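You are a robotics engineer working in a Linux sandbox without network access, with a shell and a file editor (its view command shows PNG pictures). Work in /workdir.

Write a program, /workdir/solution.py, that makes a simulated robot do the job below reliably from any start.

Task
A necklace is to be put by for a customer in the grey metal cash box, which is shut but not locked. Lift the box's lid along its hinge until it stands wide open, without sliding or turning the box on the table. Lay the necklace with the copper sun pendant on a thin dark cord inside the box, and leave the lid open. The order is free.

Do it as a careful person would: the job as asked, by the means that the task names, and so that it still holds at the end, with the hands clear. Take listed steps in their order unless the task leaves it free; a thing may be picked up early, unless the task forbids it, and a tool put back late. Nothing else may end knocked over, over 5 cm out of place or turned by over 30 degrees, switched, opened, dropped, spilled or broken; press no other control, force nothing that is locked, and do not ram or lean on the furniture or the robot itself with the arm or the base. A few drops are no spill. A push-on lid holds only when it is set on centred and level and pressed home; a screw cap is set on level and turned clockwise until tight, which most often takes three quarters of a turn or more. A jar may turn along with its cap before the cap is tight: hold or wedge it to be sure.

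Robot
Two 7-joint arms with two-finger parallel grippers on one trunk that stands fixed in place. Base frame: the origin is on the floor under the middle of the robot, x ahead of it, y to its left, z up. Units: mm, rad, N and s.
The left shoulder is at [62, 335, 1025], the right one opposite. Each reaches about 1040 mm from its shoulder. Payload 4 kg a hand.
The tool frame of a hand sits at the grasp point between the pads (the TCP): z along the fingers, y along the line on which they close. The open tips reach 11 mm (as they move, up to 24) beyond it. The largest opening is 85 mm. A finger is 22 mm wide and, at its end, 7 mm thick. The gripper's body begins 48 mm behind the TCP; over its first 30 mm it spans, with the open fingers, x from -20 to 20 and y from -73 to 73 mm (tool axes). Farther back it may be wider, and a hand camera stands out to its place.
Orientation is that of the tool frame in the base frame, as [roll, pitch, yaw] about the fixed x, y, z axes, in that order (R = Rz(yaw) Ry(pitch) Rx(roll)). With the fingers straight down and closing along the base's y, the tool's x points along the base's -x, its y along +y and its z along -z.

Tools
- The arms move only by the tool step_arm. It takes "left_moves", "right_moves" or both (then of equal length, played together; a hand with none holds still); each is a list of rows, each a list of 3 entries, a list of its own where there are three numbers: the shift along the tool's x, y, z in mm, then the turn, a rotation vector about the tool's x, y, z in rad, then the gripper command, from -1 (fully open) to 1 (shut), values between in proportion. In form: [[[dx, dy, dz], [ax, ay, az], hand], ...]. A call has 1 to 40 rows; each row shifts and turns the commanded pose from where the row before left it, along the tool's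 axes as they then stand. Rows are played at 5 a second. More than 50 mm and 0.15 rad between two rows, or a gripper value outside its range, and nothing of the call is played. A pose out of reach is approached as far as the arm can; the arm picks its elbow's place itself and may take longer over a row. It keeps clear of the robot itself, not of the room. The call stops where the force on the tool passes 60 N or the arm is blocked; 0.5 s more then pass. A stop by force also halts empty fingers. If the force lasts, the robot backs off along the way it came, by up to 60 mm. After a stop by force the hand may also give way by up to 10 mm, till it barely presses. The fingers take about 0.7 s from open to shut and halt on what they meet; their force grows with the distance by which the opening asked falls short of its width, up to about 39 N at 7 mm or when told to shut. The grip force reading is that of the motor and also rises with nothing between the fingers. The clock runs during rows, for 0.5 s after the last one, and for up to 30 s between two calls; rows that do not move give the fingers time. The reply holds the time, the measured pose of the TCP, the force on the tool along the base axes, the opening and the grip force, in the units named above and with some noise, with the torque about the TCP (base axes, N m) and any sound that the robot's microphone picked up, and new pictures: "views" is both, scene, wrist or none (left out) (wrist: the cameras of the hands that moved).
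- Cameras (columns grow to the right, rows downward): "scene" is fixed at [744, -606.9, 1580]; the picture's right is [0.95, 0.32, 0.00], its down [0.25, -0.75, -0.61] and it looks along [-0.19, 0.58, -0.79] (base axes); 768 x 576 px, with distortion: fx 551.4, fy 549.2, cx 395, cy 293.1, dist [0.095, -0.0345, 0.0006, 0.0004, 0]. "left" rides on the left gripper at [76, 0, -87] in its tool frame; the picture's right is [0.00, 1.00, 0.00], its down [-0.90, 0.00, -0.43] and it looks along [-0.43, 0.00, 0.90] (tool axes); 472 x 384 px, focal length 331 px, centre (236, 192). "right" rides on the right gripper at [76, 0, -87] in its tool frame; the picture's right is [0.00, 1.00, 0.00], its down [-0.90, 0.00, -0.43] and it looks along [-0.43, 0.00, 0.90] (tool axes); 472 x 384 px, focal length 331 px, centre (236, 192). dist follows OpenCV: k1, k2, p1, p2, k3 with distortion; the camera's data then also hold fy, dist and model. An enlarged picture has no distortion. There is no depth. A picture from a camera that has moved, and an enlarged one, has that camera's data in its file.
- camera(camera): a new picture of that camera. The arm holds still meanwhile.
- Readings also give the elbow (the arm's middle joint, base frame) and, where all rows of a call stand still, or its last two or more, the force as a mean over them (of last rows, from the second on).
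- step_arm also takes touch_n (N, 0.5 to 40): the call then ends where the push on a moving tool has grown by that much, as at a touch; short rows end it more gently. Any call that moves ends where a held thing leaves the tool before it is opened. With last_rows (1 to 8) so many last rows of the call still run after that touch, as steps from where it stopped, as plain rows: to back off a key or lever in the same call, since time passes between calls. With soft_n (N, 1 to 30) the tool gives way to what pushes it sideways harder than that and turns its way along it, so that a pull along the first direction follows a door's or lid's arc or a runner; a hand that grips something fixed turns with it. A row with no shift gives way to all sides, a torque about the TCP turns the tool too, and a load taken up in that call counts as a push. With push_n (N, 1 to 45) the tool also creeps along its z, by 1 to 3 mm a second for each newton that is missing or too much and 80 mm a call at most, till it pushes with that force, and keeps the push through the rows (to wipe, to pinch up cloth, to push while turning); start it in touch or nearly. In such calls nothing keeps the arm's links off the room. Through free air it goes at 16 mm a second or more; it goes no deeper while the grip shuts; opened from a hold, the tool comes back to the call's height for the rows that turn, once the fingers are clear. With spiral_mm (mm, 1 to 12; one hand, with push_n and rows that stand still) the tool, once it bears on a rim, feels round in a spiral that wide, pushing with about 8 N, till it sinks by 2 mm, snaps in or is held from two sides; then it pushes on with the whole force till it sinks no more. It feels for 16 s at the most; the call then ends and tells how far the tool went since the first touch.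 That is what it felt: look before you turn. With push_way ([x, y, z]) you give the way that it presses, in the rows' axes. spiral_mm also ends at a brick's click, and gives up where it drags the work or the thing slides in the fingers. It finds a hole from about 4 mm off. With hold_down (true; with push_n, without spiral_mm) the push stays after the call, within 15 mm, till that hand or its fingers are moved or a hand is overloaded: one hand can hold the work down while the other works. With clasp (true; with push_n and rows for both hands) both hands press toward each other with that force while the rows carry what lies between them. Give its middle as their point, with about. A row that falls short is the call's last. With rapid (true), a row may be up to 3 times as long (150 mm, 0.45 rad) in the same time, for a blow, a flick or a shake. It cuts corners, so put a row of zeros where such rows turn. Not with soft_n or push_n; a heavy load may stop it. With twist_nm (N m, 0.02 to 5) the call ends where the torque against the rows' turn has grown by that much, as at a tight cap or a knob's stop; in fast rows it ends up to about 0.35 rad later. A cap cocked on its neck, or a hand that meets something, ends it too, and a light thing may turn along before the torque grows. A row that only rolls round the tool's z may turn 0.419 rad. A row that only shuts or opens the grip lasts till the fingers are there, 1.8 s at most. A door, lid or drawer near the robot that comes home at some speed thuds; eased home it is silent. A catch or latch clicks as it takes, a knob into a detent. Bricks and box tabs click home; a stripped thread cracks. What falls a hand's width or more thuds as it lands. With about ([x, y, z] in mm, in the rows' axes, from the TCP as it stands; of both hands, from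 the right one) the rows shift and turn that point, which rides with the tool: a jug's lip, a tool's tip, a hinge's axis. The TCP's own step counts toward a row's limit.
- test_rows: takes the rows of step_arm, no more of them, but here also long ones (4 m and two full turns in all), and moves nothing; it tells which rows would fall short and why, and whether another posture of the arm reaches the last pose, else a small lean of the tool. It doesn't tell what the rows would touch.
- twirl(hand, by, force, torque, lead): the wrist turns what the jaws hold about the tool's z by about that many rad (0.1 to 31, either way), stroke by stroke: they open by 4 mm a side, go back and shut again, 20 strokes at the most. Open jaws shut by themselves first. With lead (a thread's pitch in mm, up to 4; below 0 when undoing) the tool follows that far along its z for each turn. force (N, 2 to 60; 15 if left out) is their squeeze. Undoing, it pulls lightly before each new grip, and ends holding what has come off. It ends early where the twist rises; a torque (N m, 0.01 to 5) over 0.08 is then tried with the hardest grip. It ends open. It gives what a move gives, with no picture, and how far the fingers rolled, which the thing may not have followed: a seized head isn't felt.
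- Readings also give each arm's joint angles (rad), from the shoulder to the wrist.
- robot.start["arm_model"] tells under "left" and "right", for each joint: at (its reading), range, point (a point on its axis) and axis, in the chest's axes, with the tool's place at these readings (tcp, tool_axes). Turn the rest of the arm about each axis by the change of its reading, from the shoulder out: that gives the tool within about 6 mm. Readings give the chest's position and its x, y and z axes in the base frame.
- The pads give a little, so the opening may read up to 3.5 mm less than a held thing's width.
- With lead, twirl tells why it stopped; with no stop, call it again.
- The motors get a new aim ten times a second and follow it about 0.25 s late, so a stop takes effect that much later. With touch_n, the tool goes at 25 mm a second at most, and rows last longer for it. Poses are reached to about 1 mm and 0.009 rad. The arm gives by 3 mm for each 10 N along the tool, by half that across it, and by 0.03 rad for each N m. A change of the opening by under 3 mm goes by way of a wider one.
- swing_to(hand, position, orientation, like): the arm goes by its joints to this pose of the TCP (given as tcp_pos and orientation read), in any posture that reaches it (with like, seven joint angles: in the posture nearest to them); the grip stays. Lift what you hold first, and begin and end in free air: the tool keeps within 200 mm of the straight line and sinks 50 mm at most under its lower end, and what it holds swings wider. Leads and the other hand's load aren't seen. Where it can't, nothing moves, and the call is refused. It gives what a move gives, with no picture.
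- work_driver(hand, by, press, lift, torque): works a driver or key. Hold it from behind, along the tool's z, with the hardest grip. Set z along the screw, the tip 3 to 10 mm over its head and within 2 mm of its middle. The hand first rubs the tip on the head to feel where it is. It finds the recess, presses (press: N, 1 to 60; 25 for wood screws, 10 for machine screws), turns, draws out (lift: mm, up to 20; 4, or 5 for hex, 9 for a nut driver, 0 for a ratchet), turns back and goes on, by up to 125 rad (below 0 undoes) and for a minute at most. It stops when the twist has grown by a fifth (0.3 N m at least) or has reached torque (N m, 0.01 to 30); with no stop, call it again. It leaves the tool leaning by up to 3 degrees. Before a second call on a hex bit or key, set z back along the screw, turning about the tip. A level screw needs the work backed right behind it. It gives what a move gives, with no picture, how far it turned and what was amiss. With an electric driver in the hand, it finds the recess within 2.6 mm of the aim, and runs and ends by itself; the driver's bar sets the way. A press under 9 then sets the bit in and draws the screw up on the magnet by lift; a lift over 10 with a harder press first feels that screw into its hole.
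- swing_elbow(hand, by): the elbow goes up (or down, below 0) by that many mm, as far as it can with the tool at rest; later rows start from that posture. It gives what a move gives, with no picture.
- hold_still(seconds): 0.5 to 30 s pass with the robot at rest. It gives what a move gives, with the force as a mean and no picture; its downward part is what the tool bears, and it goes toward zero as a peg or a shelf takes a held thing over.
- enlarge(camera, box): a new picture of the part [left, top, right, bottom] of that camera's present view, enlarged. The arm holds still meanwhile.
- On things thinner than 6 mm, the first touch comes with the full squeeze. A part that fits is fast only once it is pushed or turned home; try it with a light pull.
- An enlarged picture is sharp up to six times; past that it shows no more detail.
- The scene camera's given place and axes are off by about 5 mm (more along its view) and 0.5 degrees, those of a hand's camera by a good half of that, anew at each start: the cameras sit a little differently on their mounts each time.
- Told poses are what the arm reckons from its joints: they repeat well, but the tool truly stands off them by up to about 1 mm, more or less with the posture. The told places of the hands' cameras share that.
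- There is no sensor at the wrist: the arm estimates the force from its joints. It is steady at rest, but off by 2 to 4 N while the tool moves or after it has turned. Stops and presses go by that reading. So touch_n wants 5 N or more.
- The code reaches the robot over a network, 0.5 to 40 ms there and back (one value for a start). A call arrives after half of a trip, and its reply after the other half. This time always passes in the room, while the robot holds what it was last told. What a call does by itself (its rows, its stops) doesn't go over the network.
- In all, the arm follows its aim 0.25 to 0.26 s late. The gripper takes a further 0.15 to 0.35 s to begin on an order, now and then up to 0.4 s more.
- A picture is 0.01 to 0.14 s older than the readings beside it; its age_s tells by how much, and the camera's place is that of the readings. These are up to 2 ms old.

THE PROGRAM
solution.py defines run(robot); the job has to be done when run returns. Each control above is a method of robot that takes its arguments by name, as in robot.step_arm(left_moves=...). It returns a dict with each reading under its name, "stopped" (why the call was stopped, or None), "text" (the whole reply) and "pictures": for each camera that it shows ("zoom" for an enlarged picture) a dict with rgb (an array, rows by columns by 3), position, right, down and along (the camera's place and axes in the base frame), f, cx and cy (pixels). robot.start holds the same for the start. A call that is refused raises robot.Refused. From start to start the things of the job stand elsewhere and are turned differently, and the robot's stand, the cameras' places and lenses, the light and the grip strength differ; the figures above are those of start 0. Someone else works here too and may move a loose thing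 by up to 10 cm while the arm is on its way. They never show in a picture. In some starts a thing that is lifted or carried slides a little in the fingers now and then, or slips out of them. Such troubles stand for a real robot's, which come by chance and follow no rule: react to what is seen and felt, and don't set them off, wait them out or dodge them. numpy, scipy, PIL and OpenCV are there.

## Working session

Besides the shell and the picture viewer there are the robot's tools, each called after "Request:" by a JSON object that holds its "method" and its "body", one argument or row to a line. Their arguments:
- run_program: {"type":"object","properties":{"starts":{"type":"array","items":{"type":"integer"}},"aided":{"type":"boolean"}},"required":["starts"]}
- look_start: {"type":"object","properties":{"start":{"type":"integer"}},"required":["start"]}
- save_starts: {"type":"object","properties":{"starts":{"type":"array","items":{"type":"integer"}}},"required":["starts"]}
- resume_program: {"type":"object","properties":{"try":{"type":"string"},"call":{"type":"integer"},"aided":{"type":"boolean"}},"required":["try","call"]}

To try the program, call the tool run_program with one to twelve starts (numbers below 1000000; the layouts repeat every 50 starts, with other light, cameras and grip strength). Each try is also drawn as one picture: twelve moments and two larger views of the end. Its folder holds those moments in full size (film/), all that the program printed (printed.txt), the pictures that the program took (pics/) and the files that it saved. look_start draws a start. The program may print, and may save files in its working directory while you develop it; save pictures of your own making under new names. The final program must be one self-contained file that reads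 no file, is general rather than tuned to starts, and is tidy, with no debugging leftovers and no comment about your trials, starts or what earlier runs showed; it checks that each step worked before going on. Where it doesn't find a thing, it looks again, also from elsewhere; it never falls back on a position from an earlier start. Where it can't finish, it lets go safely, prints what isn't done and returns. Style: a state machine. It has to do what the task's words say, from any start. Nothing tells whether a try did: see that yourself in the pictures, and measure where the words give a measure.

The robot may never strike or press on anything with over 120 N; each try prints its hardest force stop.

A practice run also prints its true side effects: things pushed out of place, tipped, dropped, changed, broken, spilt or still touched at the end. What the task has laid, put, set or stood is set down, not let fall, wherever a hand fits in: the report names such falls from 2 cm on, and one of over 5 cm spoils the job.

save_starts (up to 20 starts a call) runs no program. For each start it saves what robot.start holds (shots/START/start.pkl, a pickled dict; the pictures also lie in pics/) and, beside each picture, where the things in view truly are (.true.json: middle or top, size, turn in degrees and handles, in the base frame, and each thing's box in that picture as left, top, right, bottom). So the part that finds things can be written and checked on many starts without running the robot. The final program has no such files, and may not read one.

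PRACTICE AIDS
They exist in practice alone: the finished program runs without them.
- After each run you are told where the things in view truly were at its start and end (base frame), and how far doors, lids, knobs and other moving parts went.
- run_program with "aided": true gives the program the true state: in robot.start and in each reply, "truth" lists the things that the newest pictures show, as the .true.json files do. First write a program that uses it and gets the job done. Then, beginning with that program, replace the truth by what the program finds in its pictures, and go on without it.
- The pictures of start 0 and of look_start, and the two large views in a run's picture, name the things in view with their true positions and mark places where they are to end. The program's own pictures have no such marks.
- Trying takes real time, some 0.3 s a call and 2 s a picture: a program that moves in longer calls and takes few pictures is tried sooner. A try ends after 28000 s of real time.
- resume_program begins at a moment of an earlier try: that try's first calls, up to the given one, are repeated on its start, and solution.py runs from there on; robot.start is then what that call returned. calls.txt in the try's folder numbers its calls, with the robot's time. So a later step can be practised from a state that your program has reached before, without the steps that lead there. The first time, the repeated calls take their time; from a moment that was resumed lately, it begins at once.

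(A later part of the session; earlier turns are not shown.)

Request:
{"method": "run_program", "body": {
  "starts": [510003,520005,530006,540009,550014,560016,570017,580018,590020,600021,610024,620025]
}}

```text
start 510003: the program ran to its end; ended at 147 s after 87 calls; force stops 0; side effects: none; picture: runs/074_start510003/film.png
truly, at the start (base frame, mm): lid of the cash box middle [688.0, -373.0, 828.0], turned to -0.0 degrees (shut 0.0, open 100.0); copper sun necklace middle [741.0, 284.0, 753.0], turned -90.0 degrees; cash box middle [689.0, -377.0, 777.0], turned 12.0 degrees; turquoise shell pendant middle [630.0, 82.0, 757.0], turned -90.0 degrees; drop charm middle [627.0, 113.0, 756.0], turned -90.0 degrees; green stone pendant middle [631.0, 135.0, 759.0], turned -90.0 degrees; dolphin charm middle [636.0, 103.0, 756.0], turned -90.0 degrees; malachite sun pendant middle [635.0, 28.0, 758.0], turned -90.0 degrees; shell charm middle [652.0, 98.0, 756.0], turned -90.0 degrees; linen liner middle [652.0, 100.0, 753.0], turned -90.0 degrees; seahorse charm middle [659.0, 108.0, 758.0], turned -90.0 degrees; lapis sun pendant middle [635.0, -27.0, 758.0], turned -90.0 degrees; copper sun charm middle [666.0, 85.0, 758.0], turned -90.0 degrees; linen liner middle [652.0, -2.0, 754.0], turned -90.0 degrees; lapis pendant middle [672.0, 132.0, 758.0], turned -90.0 degrees; fish bead middle [676.0, 62.0, 757.0], turned -90.0 degrees
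truly, at the end (base frame, mm): lid of the cash box middle [664.0, -262.0, 878.0], turned to 100.0 degrees (shut 0.0, open 100.0); copper sun necklace middle [676.0, -352.0, 757.0], turned -93.0 degrees; open cash box top [687.0, -371.0, 753.0], turned 12.0 degrees; cash box middle [688.0, -375.0, 777.0], turned 12.0 degrees; cash box key middle [709.0, -440.0, 785.0], turned to 90.0 degrees (shut 0.0, open 90.0); wire heart earring middle [684.0, 318.0, 753.0], turned -90.0 degrees; wire heart earring middle [683.0, 353.0, 752.0], turned -90.0 degrees; oval hoop earring middle [738.0, 328.0, 752.0], turned -90.0 degrees; beaded ring earring middle [634.0, 328.0, 752.0], turned -90.0 degrees; rose quartz earring middle [693.0, 405.0, 754.0], turned -90.0 degrees; oval hoop earring middle [741.0, 309.0, 752.0], turned -90.0 degrees; beaded ring earring middle [633.0, 355.0, 752.0], turned -90.0 degrees; large hoop earring middle [741.0, 363.0, 751.0], turned -90.0 degrees; thick hoop earring middle [776.0, 360.0, 752.0], turned -90.0 degrees; fluted hoop earring middle [636.0, 410.0, 751.0], turned -90.0 degrees; wide plain copper ring middle [727.0, 201.0, 765.0], turned -90.0 degrees
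truly, parts that move: lid of the cash box turns from 0 (shut) to 100 (open) degrees: -0 at the start, -0 to 100 on the way, 100 at the end; cash box key turns from 0 (shut) to 90 (open) degrees: 90 at the start, 90 to 90 on the way, 90 at the end

start 520005: the program ran to its end; ended at 140 s after 87 calls; force stops 0; side effects: none; picture: runs/074_start520005/film.png
truly, at the start (base frame, mm): lid of the cash box middle [646.0, -401.0, 828.0], turned to -0.0 degrees (shut 0.0, open 100.0); copper sun necklace middle [691.0, 284.0, 753.0], turned -90.0 degrees; cash box middle [648.0, -403.0, 777.0], turned 44.0 degrees; malachite sun pendant middle [585.0, 28.0, 758.0], turned -90.0 degrees; lapis sun pendant middle [585.0, -27.0, 758.0], turned -90.0 degrees; linen liner middle [602.0, -2.0, 754.0], turned -90.0 degrees; turquoise shell pendant middle [580.0, 82.0, 757.0], turned -90.0 degrees; garnet sun pendant middle [625.0, 0.0, 758.0], turned -90.0 degrees; fish bead middle [626.0, 62.0, 757.0], turned -90.0 degrees; dolphin charm middle [586.0, 103.0, 756.0], turned -90.0 degrees; copper sun charm middle [616.0, 86.0, 758.0], turned -90.0 degrees; shell charm middle [602.0, 98.0, 756.0], turned -90.0 degrees; drop charm middle [577.0, 113.0, 756.0], turned -90.0 degrees; linen liner middle [602.0, 100.0, 753.0], turned -90.0 degrees; seahorse charm middle [609.0, 108.0, 758.0], turned -90.0 degrees; enamel charm middle [641.0, 78.0, 756.0], turned -90.0 degrees
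truly, at the end (base frame, mm): lid of the cash box middle [567.0, -318.0, 878.0], turned to 100.0 degrees (shut 0.0, open 100.0); copper sun necklace middle [625.0, -391.0, 757.0], turned -59.0 degrees; open cash box top [644.0, -399.0, 753.0], turned 44.0 degrees; cash box middle [647.0, -402.0, 777.0], turned 44.0 degrees; cash box key middle [699.0, -446.0, 785.0], turned to 90.0 degrees (shut 0.0, open 90.0); oval hoop earring middle [688.0, 328.0, 752.0], turned -90.0 degrees; oval hoop earring middle [691.0, 309.0, 752.0], turned -90.0 degrees; large hoop earring middle [690.0, 363.0, 751.0], turned -90.0 degrees; oblong hoop earring middle [723.0, 329.0, 751.0], turned -90.0 degrees; thick hoop earring middle [726.0, 360.0, 752.0], turned -90.0 degrees; oblong hoop earring middle [726.0, 314.0, 751.0], turned -90.0 degrees; wire heart earring middle [634.0, 318.0, 753.0], turned -90.0 degrees; thick hoop earring middle [719.0, 380.0, 752.0], turned -90.0 degrees; large hoop earring middle [692.0, 387.0, 751.0], turned -90.0 degrees; wire heart earring middle [633.0, 353.0, 752.0], turned -90.0 degrees; round hoop earring middle [751.0, 358.0, 752.0], turned -90.0 degrees
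truly, parts that move: lid of the cash box turns from 0 (shut) to 100 (open) degrees: -0 at the start, -0 to 100 on the way, 100 at the end; cash box key turns from 0 (shut) to 90 (open) degrees: 90 at the start, 90 to 90 on the way, 90 at the end

start 530006: the program ran to its end; ended at 141 s after 86 calls; force stops 0; side effects: none; picture: runs/074_start530006/film.png
truly, at the start (base frame, mm): lid of the cash box middle [706.0, -302.0, 828.0], turned to -0.0 degrees (shut 0.0, open 100.0); copper sun necklace middle [691.0, 334.0, 753.0], turned -90.0 degrees; cash box middle [709.0, -302.0, 777.0], turned 90.0 degrees; lapis sun pendant middle [585.0, 23.0, 758.0], turned -90.0 degrees; malachite sun pendant middle [585.0, 78.0, 758.0], turned -90.0 degrees; turquoise shell pendant middle [580.0, 132.0, 757.0], turned -90.0 degrees; linen liner middle [602.0, 48.0, 754.0], turned -90.0 degrees; drop charm middle [577.0, 163.0, 756.0], turned -90.0 degrees; dolphin charm middle [586.0, 153.0, 756.0], turned -90.0 degrees; green stone pendant middle [581.0, 185.0, 759.0], turned -90.0 degrees; garnet sun pendant middle [625.0, 50.0, 758.0], turned -90.0 degrees; shell charm middle [602.0, 148.0, 756.0], turned -90.0 degrees; linen liner middle [602.0, 150.0, 753.0], turned -90.0 degrees; fish bead middle [626.0, 112.0, 757.0], turned -90.0 degrees; copper sun charm middle [616.0, 135.0, 758.0], turned -90.0 degrees; seahorse charm middle [609.0, 158.0, 758.0], turned -90.0 degrees
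truly, at the end (base frame, mm): lid of the cash box middle [592.0, -304.0, 878.0], turned to 100.0 degrees (shut 0.0, open 100.0); copper sun necklace middle [681.0, -309.0, 757.0], turned -14.0 degrees; open cash box top [703.0, -303.0, 753.0], turned 91.0 degrees; cash box middle [708.0, -303.0, 777.0], turned 91.0 degrees; cash box key middle [775.0, -295.0, 785.0], turned to 90.0 degrees (shut 0.0, open 90.0); jewellery brush middle [840.0, -240.0, 767.0], turned -90.0 degrees; turquoise wrapped pendant middle [822.0, -323.0, 754.0], turned -90.0 degrees; water jug middle [910.0, -385.0, 822.0], turned 110.0 degrees; wide plain copper ring middle [677.0, 251.0, 765.0], turned -90.0 degrees; carnelian copper ring middle [738.0, 263.0, 766.0], turned -91.0 degrees; jasper copper ring middle [690.0, 275.0, 757.0], turned -90.0 degrees; oval hoop earring middle [691.0, 359.0, 752.0], turned -90.0 degrees; narrow plain copper ring middle [751.0, 282.0, 760.0], turned -90.0 degrees; oval hoop earring middle [688.0, 378.0, 752.0], turned -90.0 degrees; oblong hoop earring middle [726.0, 364.0, 751.0], turned -90.0 degrees; moonstone silver ring middle [716.0, 261.0, 757.0], turned -90.0 degrees
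truly, parts that move: lid of the cash box turns from 0 (shut) to 100 (open) degrees: -0 at the start, -0 to 100 on the way, 100 at the end; cash box key turns from 0 (shut) to 90 (open) degrees: 90 at the start, 90 to 90 on the way, 90 at the end; start key of the ultrasonic cleaner slides from 0 (shut) to 2 (open) mm: -0 at the start, -0 to -0 on the way, -0 at the end

start 540009: the program ran to its end; ended at 144 s after 83 calls; force stops 0; side effects: none; picture: runs/074_start540009/film.png
truly, at the start (base frame, mm): lid of the cash box middle [702.0, -277.0, 828.0], turned to -0.0 degrees (shut 0.0, open 100.0); copper sun necklace middle [741.0, 334.0, 753.0], turned -90.0 degrees; cash box middle [698.0, -278.0, 777.0], turned -79.0 degrees; turquoise shell pendant middle [630.0, 132.0, 757.0], turned -90.0 degrees; drop charm middle [627.0, 163.0, 756.0], turned -90.0 degrees; green stone pendant middle [631.0, 185.0, 759.0], turned -90.0 degrees; dolphin charm middle [636.0, 153.0, 756.0], turned -90.0 degrees; shell charm middle [652.0, 148.0, 756.0], turned -90.0 degrees; linen liner middle [652.0, 150.0, 753.0], turned -90.0 degrees; seahorse charm middle [659.0, 158.0, 758.0], turned -90.0 degrees; malachite sun pendant middle [635.0, 78.0, 758.0], turned -90.0 degrees; copper sun charm middle [666.0, 135.0, 758.0], turned -90.0 degrees; lapis pendant middle [672.0, 182.0, 758.0], turned -90.0 degrees; copper bangle middle [647.0, 250.0, 756.0], turned -90.0 degrees; fish bead middle [676.0, 112.0, 757.0], turned -90.0 degrees; linen liner middle [652.0, 252.0, 754.0], turned -90.0 degrees
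truly, at the end (base frame, mm): lid of the cash box middle [813.0, -256.0, 878.0], turned to 100.0 degrees (shut 0.0, open 100.0); copper sun necklace middle [706.0, -262.0, 757.0], turned -135.0 degrees; open cash box top [704.0, -277.0, 753.0], turned -79.0 degrees; cash box middle [699.0, -278.0, 777.0], turned -79.0 degrees; cash box key middle [634.0, -298.0, 785.0], turned to 90.0 degrees (shut 0.0, open 90.0); wire heart earring middle [684.0, 368.0, 753.0], turned -90.0 degrees; wide plain copper ring middle [727.0, 251.0, 765.0], turned -90.0 degrees; jasper copper ring middle [740.0, 275.0, 757.0], turned -90.0 degrees; oval hoop earring middle [741.0, 359.0, 752.0], turned -90.0 degrees; oval hoop earring middle [738.0, 378.0, 752.0], turned -90.0 degrees; beaded ring earring middle [634.0, 378.0, 752.0], turned -90.0 degrees; wire heart earring middle [683.0, 403.0, 752.0], turned -90.0 degrees; copper bangle middle [647.0, 250.0, 756.0], turned -90.0 degrees; carnelian copper ring middle [788.0, 263.0, 766.0], turned -91.0 degrees; linen liner middle [652.0, 252.0, 754.0], turned -90.0 degrees; beaded ring earring middle [633.0, 405.0, 752.0], turned -90.0 degrees
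truly, parts that move: lid of the cash box turns from 0 (shut) to 100 (open) degrees: -0 at the start, -0 to 100 on the way, 100 at the end; cash box key turns from 0 (shut) to 90 (open) degrees: 90 at the start, 90 to 90 on the way, 90 at the end

start 550014: the program ran to its end; ended at 132 s after 88 calls; force stops 0; side effects: none; picture: runs/074_start550014/film.png
truly, at the start (base frame, mm): lid of the cash box middle [751.0, -465.0, 828.0], turned to -0.0 degrees (shut 0.0, open 100.0); copper sun necklace middle [791.0, 234.0, 753.0], turned -90.0 degrees; cash box middle [750.0, -461.0, 777.0], turned -173.0 degrees; malachite sun pendant middle [685.0, -22.0, 758.0], turned -90.0 degrees; turquoise shell pendant middle [680.0, 32.0, 757.0], turned -90.0 degrees; lapis sun pendant middle [685.0, -77.0, 758.0], turned -90.0 degrees; drop charm middle [677.0, 63.0, 756.0], turned -90.0 degrees; linen liner middle [702.0, -52.0, 754.0], turned -90.0 degrees; dolphin charm middle [686.0, 53.0, 756.0], turned -90.0 degrees; green stone pendant middle [681.0, 85.0, 759.0], turned -90.0 degrees; shell charm middle [702.0, 48.0, 756.0], turned -90.0 degrees; linen liner middle [702.0, 50.0, 753.0], turned -90.0 degrees; garnet sun pendant middle [725.0, -50.0, 758.0], turned -90.0 degrees; fish bead middle [726.0, 12.0, 757.0], turned -90.0 degrees; copper sun charm middle [716.0, 36.0, 758.0], turned -90.0 degrees; seahorse charm middle [709.0, 58.0, 758.0], turned -90.0 degrees
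truly, at the end (base frame, mm): lid of the cash box middle [763.0, -578.0, 878.0], turned to 100.0 degrees (shut 0.0, open 100.0); copper sun necklace middle [743.0, -443.0, 757.0], turned -99.0 degrees; open cash box top [750.0, -467.0, 753.0], turned -173.0 degrees; cash box middle [750.0, -463.0, 777.0], turned -173.0 degrees; cash box key middle [735.0, -397.0, 785.0], turned to 90.0 degrees (shut 0.0, open 90.0); beaded ring earring middle [683.0, 305.0, 752.0], turned -90.0 degrees; fluted hoop earring middle [686.0, 360.0, 751.0], turned -90.0 degrees; rose quartz earring middle [743.0, 355.0, 754.0], turned -90.0 degrees; wire heart earring middle [733.0, 303.0, 752.0], turned -90.0 degrees; beaded ring earring middle [684.0, 278.0, 752.0], turned -90.0 degrees; fluted hoop earring middle [688.0, 392.0, 751.0], turned -90.0 degrees; wire heart earring middle [734.0, 268.0, 753.0], turned -90.0 degrees; rose quartz earring middle [736.0, 409.0, 754.0], turned -90.0 degrees; large hoop earring middle [792.0, 337.0, 751.0], turned -90.0 degrees; large hoop earring middle [790.0, 313.0, 751.0], turned -90.0 degrees; oval hoop earring middle [788.0, 278.0, 752.0], turned -90.0 degrees
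truly, parts that move: lid of the cash box turns from 0 (shut) to 100 (open) degrees: -0 at the start, -0 to 100 on the way, 100 at the end; cash box key turns from 0 (shut) to 90 (open) degrees: 90 at the start, 90 to 90 on the way, 90 at the end

start 560016: the program ran to its end; ended at 144 s after 86 calls; force stops 0; side effects: none; picture: runs/074_start560016/film.png
truly, at the start (base frame, mm): lid of the cash box middle [719.0, -333.0, 828.0], turned to -0.0 degrees (shut 0.0, open 100.0); copper sun necklace middle [741.0, 284.0, 753.0], turned -90.0 degrees; cash box middle [715.0, -333.0, 777.0], turned -93.0 degrees; malachite sun pendant middle [635.0, 28.0, 758.0], turned -90.0 degrees; lapis sun pendant middle [635.0, -27.0, 758.0], turned -90.0 degrees; turquoise shell pendant middle [630.0, 82.0, 757.0], turned -90.0 degrees; linen liner middle [652.0, -2.0, 754.0], turned -90.0 degrees; dolphin charm middle [636.0, 103.0, 756.0], turned -90.0 degrees; garnet sun pendant middle [675.0, 0.0, 758.0], turned -90.0 degrees; drop charm middle [627.0, 113.0, 756.0], turned -90.0 degrees; fish bead middle [676.0, 62.0, 757.0], turned -90.0 degrees; shell charm middle [652.0, 98.0, 756.0], turned -90.0 degrees; copper sun charm middle [666.0, 85.0, 758.0], turned -90.0 degrees; linen liner middle [652.0, 100.0, 753.0], turned -90.0 degrees; green stone pendant middle [631.0, 135.0, 759.0], turned -90.0 degrees; seahorse charm middle [659.0, 108.0, 758.0], turned -90.0 degrees
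truly, at the end (base frame, mm): lid of the cash box middle [832.0, -339.0, 878.0], turned to 100.0 degrees (shut 0.0, open 100.0); copper sun necklace middle [706.0, -343.0, 757.0], turned -24.0 degrees; open cash box top [721.0, -333.0, 753.0], turned -93.0 degrees; cash box middle [716.0, -333.0, 777.0], turned -93.0 degrees; cash box key middle [649.0, -336.0, 785.0], turned to 90.0 degrees (shut 0.0, open 90.0); wire heart earring middle [684.0, 318.0, 753.0], turned -90.0 degrees; wire heart earring middle [683.0, 353.0, 752.0], turned -90.0 degrees; oval hoop earring middle [738.0, 328.0, 752.0], turned -90.0 degrees; rose quartz earring middle [693.0, 405.0, 754.0], turned -90.0 degrees; beaded ring earring middle [634.0, 328.0, 752.0], turned -90.0 degrees; oval hoop earring middle [741.0, 309.0, 752.0], turned -90.0 degrees; large hoop earring middle [741.0, 363.0, 751.0], turned -90.0 degrees; beaded ring earring middle [633.0, 355.0, 752.0], turned -90.0 degrees; large hoop earring middle [742.0, 387.0, 751.0], turned -90.0 degrees; oblong hoop earring middle [773.0, 329.0, 751.0], turned -90.0 degrees; thick hoop earring middle [776.0, 360.0, 752.0], turned -90.0 degrees
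truly, parts that move: lid of the cash box turns from 0 (shut) to 100 (open) degrees: -0 at the start, -0 to 100 on the way, 100 at the end; cash box key turns from 0 (shut) to 90 (open) degrees: 90 at the start, 90 to 90 on the way, 90 at the end

start 570017: the program ran to its end; ended at 140 s after 81 calls; force stops 0; side effects: none; picture: runs/074_start570017/film.png
truly, at the start (base frame, mm): lid of the cash box middle [729.0, -231.0, 828.0], turned to -0.0 degrees (shut 0.0, open 100.0); copper sun necklace middle [791.0, 284.0, 753.0], turned -90.0 degrees; cash box middle [726.0, -230.0, 777.0], turned -106.0 degrees; green stone pendant middle [681.0, 135.0, 759.0], turned -90.0 degrees; drop charm middle [677.0, 113.0, 756.0], turned -90.0 degrees; turquoise shell pendant middle [680.0, 82.0, 757.0], turned -90.0 degrees; dolphin charm middle [686.0, 103.0, 756.0], turned -90.0 degrees; shell charm middle [702.0, 98.0, 756.0], turned -90.0 degrees; malachite sun pendant middle [685.0, 28.0, 758.0], turned -90.0 degrees; copper bangle middle [697.0, 200.0, 756.0], turned -90.0 degrees; linen liner middle [702.0, 100.0, 753.0], turned -90.0 degrees; seahorse charm middle [709.0, 108.0, 758.0], turned -90.0 degrees; linen liner middle [702.0, 202.0, 754.0], turned -90.0 degrees; cash box key middle [659.0, -219.0, 785.0], turned to 90.0 degrees (shut 0.0, open 90.0); lapis pendant middle [722.0, 132.0, 758.0], turned -90.0 degrees
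truly, at the end (base frame, mm): lid of the cash box middle [838.0, -261.0, 878.0], turned to 100.0 degrees (shut 0.0, open 100.0); copper sun necklace middle [710.0, -237.0, 757.0], turned -34.0 degrees; open cash box top [730.0, -231.0, 753.0], turned -106.0 degrees; cash box middle [726.0, -230.0, 777.0], turned -106.0 degrees; cash box key middle [659.0, -219.0, 785.0], turned to 90.0 degrees (shut 0.0, open 90.0); beaded ring earring middle [684.0, 328.0, 752.0], turned -90.0 degrees; beaded ring earring middle [683.0, 355.0, 752.0], turned -90.0 degrees; wire heart earring middle [734.0, 318.0, 753.0], turned -90.0 degrees; wire heart earring middle [733.0, 353.0, 752.0], turned -90.0 degrees; fluted hoop earring middle [686.0, 410.0, 751.0], turned -90.0 degrees; rose quartz earring middle [743.0, 405.0, 754.0], turned -90.0 degrees; oval hoop earring middle [788.0, 328.0, 752.0], turned -90.0 degrees; oval hoop earring middle [791.0, 309.0, 752.0], turned -90.0 degrees; large hoop earring middle [791.0, 363.0, 751.0], turned -90.0 degrees; fluted hoop earring middle [688.0, 441.0, 751.0], turned -90.0 degrees; lapis sun pendant middle [685.0, -27.0, 758.0], turned -90.0 degrees
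truly, parts that move: lid of the cash box turns from 0 (shut) to 100 (open) degrees: -0 at the start, -0 to 100 on the way, 100 at the end; cash box key turns from 0 (shut) to 90 (open) degrees: 90 at the start, 90 to 90 on the way, 90 at the end

start 580018: the program ran to its end; ended at 135 s after 87 calls; force stops 0; side effects: none; picture: runs/074_start580018/film.png
truly, at the start (base frame, mm): lid of the cash box middle [697.0, -327.0, 828.0], turned to -0.0 degrees (shut 0.0, open 100.0); copper sun necklace middle [741.0, 284.0, 753.0], turned -90.0 degrees; cash box middle [700.0, -325.0, 777.0], turned 119.0 degrees; cash box key middle [755.0, -286.0, 785.0], turned to 90.0 degrees (shut 0.0, open 90.0); turquoise shell pendant middle [630.0, 82.0, 757.0], turned -90.0 degrees; drop charm middle [627.0, 113.0, 756.0], turned -90.0 degrees; green stone pendant middle [631.0, 135.0, 759.0], turned -90.0 degrees; dolphin charm middle [636.0, 103.0, 756.0], turned -90.0 degrees; malachite sun pendant middle [635.0, 28.0, 758.0], turned -90.0 degrees; shell charm middle [652.0, 98.0, 756.0], turned -90.0 degrees; linen liner middle [652.0, 100.0, 753.0], turned -90.0 degrees; seahorse charm middle [659.0, 108.0, 758.0], turned -90.0 degrees; lapis sun pendant middle [635.0, -27.0, 758.0], turned -90.0 degrees; copper sun charm middle [666.0, 85.0, 758.0], turned -90.0 degrees; linen liner middle [652.0, -2.0, 754.0], turned -90.0 degrees; fish bead middle [676.0, 62.0, 757.0], turned -90.0 degrees
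truly, at the end (base frame, mm): lid of the cash box middle [599.0, -382.0, 878.0], turned to 100.0 degrees (shut 0.0, open 100.0); copper sun necklace middle [682.0, -318.0, 757.0], turned -116.0 degrees; open cash box top [696.0, -327.0, 753.0], turned 120.0 degrees; cash box middle [700.0, -325.0, 777.0], turned 120.0 degrees; cash box key middle [755.0, -286.0, 785.0], turned to 90.0 degrees (shut 0.0, open 90.0); wire heart earring middle [684.0, 318.0, 753.0], turned -90.0 degrees; wire heart earring middle [683.0, 353.0, 752.0], turned -90.0 degrees; jewellery brush middle [890.0, -290.0, 767.0], turned -90.0 degrees; oval hoop earring middle [738.0, 328.0, 752.0], turned -90.0 degrees; beaded ring earring middle [634.0, 328.0, 752.0], turned -90.0 degrees; oval hoop earring middle [741.0, 309.0, 752.0], turned -90.0 degrees; rose quartz earring middle [693.0, 405.0, 754.0], turned -90.0 degrees; beaded ring earring middle [633.0, 355.0, 752.0], turned -90.0 degrees; large hoop earring middle [741.0, 363.0, 751.0], turned -90.0 degrees; large hoop earring middle [742.0, 387.0, 751.0], turned -90.0 degrees; oblong hoop earring middle [773.0, 329.0, 751.0], turned -90.0 degrees
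truly, parts that move: lid of the cash box turns from 0 (shut) to 100 (open) degrees: -0 at the start, -0 to 100 on the way, 100 at the end; cash box key turns from 0 (shut) to 90 (open) degrees: 90 at the start, 90 to 90 on the way, 90 at the end

start 590020: the program ran to its end; ended at 136 s after 88 calls; force stops 0; side effects: none; picture: runs/074_start590020/film.png
truly, at the start (base frame, mm): lid of the cash box middle [706.0, -408.0, 828.0], turned to -0.0 degrees (shut 0.0, open 100.0); copper sun necklace middle [741.0, 284.0, 753.0], turned -90.0 degrees; cash box middle [709.0, -409.0, 777.0], turned 58.0 degrees; lapis sun pendant middle [635.0, -27.0, 758.0], turned -90.0 degrees; malachite sun pendant middle [635.0, 28.0, 758.0], turned -90.0 degrees; turquoise shell pendant middle [630.0, 82.0, 757.0], turned -90.0 degrees; linen liner middle [652.0, -2.0, 754.0], turned -90.0 degrees; drop charm middle [627.0, 113.0, 756.0], turned -90.0 degrees; dolphin charm middle [636.0, 103.0, 756.0], turned -90.0 degrees; green stone pendant middle [631.0, 135.0, 759.0], turned -90.0 degrees; shell charm middle [652.0, 98.0, 756.0], turned -90.0 degrees; garnet sun pendant middle [675.0, 0.0, 758.0], turned -90.0 degrees; linen liner middle [652.0, 100.0, 753.0], turned -90.0 degrees; copper sun charm middle [666.0, 86.0, 758.0], turned -90.0 degrees; fish bead middle [676.0, 62.0, 757.0], turned -90.0 degrees; seahorse charm middle [659.0, 108.0, 758.0], turned -90.0 degrees
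truly, at the end (base frame, mm): lid of the cash box middle [609.0, -347.0, 878.0], turned to 100.0 degrees (shut 0.0, open 100.0); copper sun necklace middle [682.0, -408.0, 757.0], turned -50.0 degrees; open cash box top [703.0, -406.0, 753.0], turned 58.0 degrees; cash box middle [707.0, -409.0, 777.0], turned 58.0 degrees; cash box key middle [768.0, -439.0, 785.0], turned to 90.0 degrees (shut 0.0, open 90.0); wire heart earring middle [684.0, 318.0, 753.0], turned -90.0 degrees; wire heart earring middle [683.0, 353.0, 752.0], turned -90.0 degrees; oval hoop earring middle [738.0, 328.0, 752.0], turned -90.0 degrees; oval hoop earring middle [741.0, 309.0, 752.0], turned -90.0 degrees; beaded ring earring middle [634.0, 328.0, 752.0], turned -90.0 degrees; rose quartz earring middle [693.0, 405.0, 754.0], turned -90.0 degrees; large hoop earring middle [740.0, 363.0, 751.0], turned -90.0 degrees; beaded ring earring middle [633.0, 355.0, 752.0], turned -90.0 degrees; large hoop earring middle [742.0, 387.0, 751.0], turned -90.0 degrees; oblong hoop earring middle [773.0, 329.0, 751.0], turned -90.0 degrees; oblong hoop earring middle [776.0, 314.0, 751.0], turned -90.0 degrees
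truly, parts that move: lid of the cash box turns from 0 (shut) to 100 (open) degrees: -0 at the start, -0 to 100 on the way, 100 at the end; cash box key turns from 0 (shut) to 90 (open) degrees: 90 at the start, 90 to 90 on the way, 90 at the end

start 600021: the program ran to its end; ended at 159 s after 85 calls; force stops 0; side effects: none; picture: runs/074_start600021/film.png
truly, at the start (base frame, mm): lid of the cash box middle [677.0, -264.0, 828.0], turned to -0.0 degrees (shut 0.0, open 100.0); copper sun necklace middle [741.0, 334.0, 753.0], turned -90.0 degrees; cash box middle [674.0, -265.0, 777.0], turned -75.0 degrees; cash box key middle [610.0, -290.0, 785.0], turned to 90.0 degrees (shut 0.0, open 90.0); turquoise shell pendant middle [630.0, 132.0, 757.0], turned -90.0 degrees; malachite sun pendant middle [635.0, 78.0, 758.0], turned -90.0 degrees; drop charm middle [627.0, 163.0, 756.0], turned -90.0 degrees; lapis sun pendant middle [635.0, 23.0, 758.0], turned -90.0 degrees; dolphin charm middle [636.0, 153.0, 756.0], turned -90.0 degrees; green stone pendant middle [631.0, 185.0, 759.0], turned -90.0 degrees; linen liner middle [652.0, 48.0, 754.0], turned -90.0 degrees; shell charm middle [652.0, 148.0, 756.0], turned -90.0 degrees; linen liner middle [652.0, 150.0, 753.0], turned -90.0 degrees; seahorse charm middle [659.0, 158.0, 758.0], turned -90.0 degrees; copper sun charm middle [666.0, 135.0, 758.0], turned -90.0 degrees; fish bead middle [676.0, 112.0, 757.0], turned -90.0 degrees
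truly, at the end (base frame, mm): lid of the cash box middle [786.0, -235.0, 878.0], turned to 100.0 degrees (shut 0.0, open 100.0); copper sun necklace middle [681.0, -246.0, 757.0], turned -131.0 degrees; open cash box top [679.0, -264.0, 753.0], turned -75.0 degrees; cash box middle [674.0, -265.0, 777.0], turned -75.0 degrees; cash box key middle [611.0, -289.0, 785.0], turned to 90.0 degrees (shut 0.0, open 90.0); wire heart earring middle [684.0, 368.0, 753.0], turned -90.0 degrees; wide plain copper ring middle [727.0, 251.0, 765.0], turned -90.0 degrees; jasper copper ring middle [740.0, 275.0, 757.0], turned -90.0 degrees; oval hoop earring middle [741.0, 359.0, 752.0], turned -90.0 degrees; oval hoop earring middle [738.0, 378.0, 752.0], turned -90.0 degrees; wire heart earring middle [683.0, 403.0, 752.0], turned -90.0 degrees; beaded ring earring middle [634.0, 378.0, 752.0], turned -90.0 degrees; copper bangle middle [647.0, 250.0, 756.0], turned -90.0 degrees; carnelian copper ring middle [788.0, 263.0, 766.0], turned -91.0 degrees; linen liner middle [652.0, 252.0, 754.0], turned -90.0 degrees; amethyst copper ring middle [747.0, 248.0, 757.0], turned -90.0 degrees
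truly, parts that move: lid of the cash box turns from 0 (shut) to 100 (open) degrees: -0 at the start, -0 to 100 on the way, 100 at the end; cash box key turns from 0 (shut) to 90 (open) degrees: 90 at the start, 90 to 90 on the way, 90 at the end

start 610024: the program ran to its end; ended at 137 s after 85 calls; force stops 0; side effects: none; picture: runs/074_start610024/film.png
truly, at the start (base frame, mm): lid of the cash box middle [684.0, -289.0, 828.0], turned to -0.0 degrees (shut 0.0, open 100.0); copper sun necklace middle [741.0, 284.0, 753.0], turned -90.0 degrees; cash box middle [684.0, -286.0, 777.0], turned 176.0 degrees; turquoise shell pendant middle [630.0, 82.0, 757.0], turned -90.0 degrees; drop charm middle [627.0, 113.0, 756.0], turned -90.0 degrees; malachite sun pendant middle [635.0, 28.0, 758.0], turned -90.0 degrees; dolphin charm middle [636.0, 103.0, 756.0], turned -90.0 degrees; green stone pendant middle [631.0, 135.0, 759.0], turned -90.0 degrees; shell charm middle [652.0, 98.0, 756.0], turned -90.0 degrees; seahorse charm middle [659.0, 108.0, 758.0], turned -90.0 degrees; linen liner middle [652.0, 100.0, 753.0], turned -90.0 degrees; copper sun charm middle [666.0, 85.0, 758.0], turned -90.0 degrees; lapis sun pendant middle [635.0, -27.0, 758.0], turned -90.0 degrees; fish bead middle [676.0, 62.0, 757.0], turned -90.0 degrees; linen liner middle [652.0, -2.0, 754.0], turned -90.0 degrees; lapis pendant middle [672.0, 132.0, 758.0], turned -90.0 degrees
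truly, at the end (base frame, mm): lid of the cash box middle [677.0, -402.0, 878.0], turned to 100.0 degrees (shut 0.0, open 100.0); copper sun necklace middle [677.0, -259.0, 757.0], turned -106.0 degrees; open cash box top [683.0, -291.0, 753.0], turned 177.0 degrees; cash box middle [684.0, -287.0, 777.0], turned 177.0 degrees; cash box key middle [681.0, -219.0, 785.0], turned to 90.0 degrees (shut 0.0, open 90.0); wire heart earring middle [684.0, 318.0, 753.0], turned -90.0 degrees; wire heart earring middle [683.0, 353.0, 752.0], turned -90.0 degrees; oval hoop earring middle [738.0, 328.0, 752.0], turned -90.0 degrees; beaded ring earring middle [634.0, 328.0, 752.0], turned -90.0 degrees; oval hoop earring middle [741.0, 309.0, 752.0], turned -90.0 degrees; rose quartz earring middle [693.0, 405.0, 754.0], turned -90.0 degrees; beaded ring earring middle [633.0, 355.0, 752.0], turned -90.0 degrees; large hoop earring middle [741.0, 363.0, 751.0], turned -90.0 degrees; large hoop earring middle [742.0, 387.0, 751.0], turned -90.0 degrees; oblong hoop earring middle [773.0, 329.0, 751.0], turned -90.0 degrees; oblong hoop earring middle [776.0, 314.0, 751.0], turned -90.0 degrees
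truly, parts that move: lid of the cash box turns from 0 (shut) to 100 (open) degrees: -0 at the start, -0 to 100 on the way, 100 at the end; cash box key turns from 0 (shut) to 90 (open) degrees: 90 at the start, 90 to 90 on the way, 90 at the end

start 620025: the program ran to its end; ended at 151 s after 84 calls; force stops 0; side effects: none; picture: runs/074_start620025/film.png
truly, at the start (base frame, mm): lid of the cash box middle [713.0, -333.0, 828.0], turned to -0.0 degrees (shut 0.0, open 100.0); copper sun necklace middle [691.0, 284.0, 753.0], turned -90.0 degrees; cash box middle [709.0, -333.0, 777.0], turned -92.0 degrees; malachite sun pendant middle [585.0, 28.0, 758.0], turned -90.0 degrees; turquoise shell pendant middle [580.0, 82.0, 757.0], turned -90.0 degrees; dolphin charm middle [586.0, 103.0, 756.0], turned -90.0 degrees; drop charm middle [577.0, 113.0, 756.0], turned -90.0 degrees; shell charm middle [602.0, 98.0, 756.0], turned -90.0 degrees; fish bead middle [626.0, 62.0, 757.0], turned -90.0 degrees; copper sun charm middle [616.0, 85.0, 758.0], turned -90.0 degrees; lapis sun pendant middle [585.0, -27.0, 758.0], turned -90.0 degrees; linen liner middle [602.0, -2.0, 754.0], turned -90.0 degrees; seahorse charm middle [609.0, 108.0, 758.0], turned -90.0 degrees; linen liner middle [602.0, 100.0, 753.0], turned -90.0 degrees; green stone pendant middle [581.0, 135.0, 759.0], turned -90.0 degrees; garnet sun pendant middle [625.0, 0.0, 758.0], turned -90.0 degrees
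truly, at the end (base frame, mm): lid of the cash box middle [825.0, -338.0, 878.0], turned to 100.0 degrees (shut 0.0, open 100.0); copper sun necklace middle [685.0, -340.0, 757.0], turned -17.0 degrees; open cash box top [713.0, -334.0, 753.0], turned -92.0 degrees; cash box middle [709.0, -334.0, 777.0], turned -92.0 degrees; cash box key middle [641.0, -339.0, 785.0], turned to 90.0 degrees (shut 0.0, open 90.0); oval hoop earring middle [688.0, 328.0, 752.0], turned -90.0 degrees; oval hoop earring middle [691.0, 309.0, 752.0], turned -90.0 degrees; large hoop earring middle [691.0, 363.0, 751.0], turned -90.0 degrees; oblong hoop earring middle [723.0, 329.0, 751.0], turned -90.0 degrees; thick hoop earring middle [726.0, 360.0, 752.0], turned -90.0 degrees; oblong hoop earring middle [726.0, 314.0, 751.0], turned -90.0 degrees; wire heart earring middle [634.0, 318.0, 753.0], turned -90.0 degrees; thick hoop earring middle [719.0, 380.0, 752.0], turned -90.0 degrees; large hoop earring middle [692.0, 387.0, 751.0], turned -90.0 degrees; wire heart earring middle [633.0, 353.0, 752.0], turned -90.0 degrees; round hoop earring middle [751.0, 358.0, 752.0], turned -90.0 degrees
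truly, parts that move: lid of the cash box turns from 0 (shut) to 100 (open) degrees: -0 at the start, -0 to 100 on the way, 100 at the end; cash box key turns from 0 (shut) to 90 (open) degrees: 90 at the start, 90 to 90 on the way, 90 at the end; start key of the ultrasonic cleaner slides from 0 (shut) to 2 (open) mm: -0 at the start, -0 to -0 on the way, -0 at the end
```

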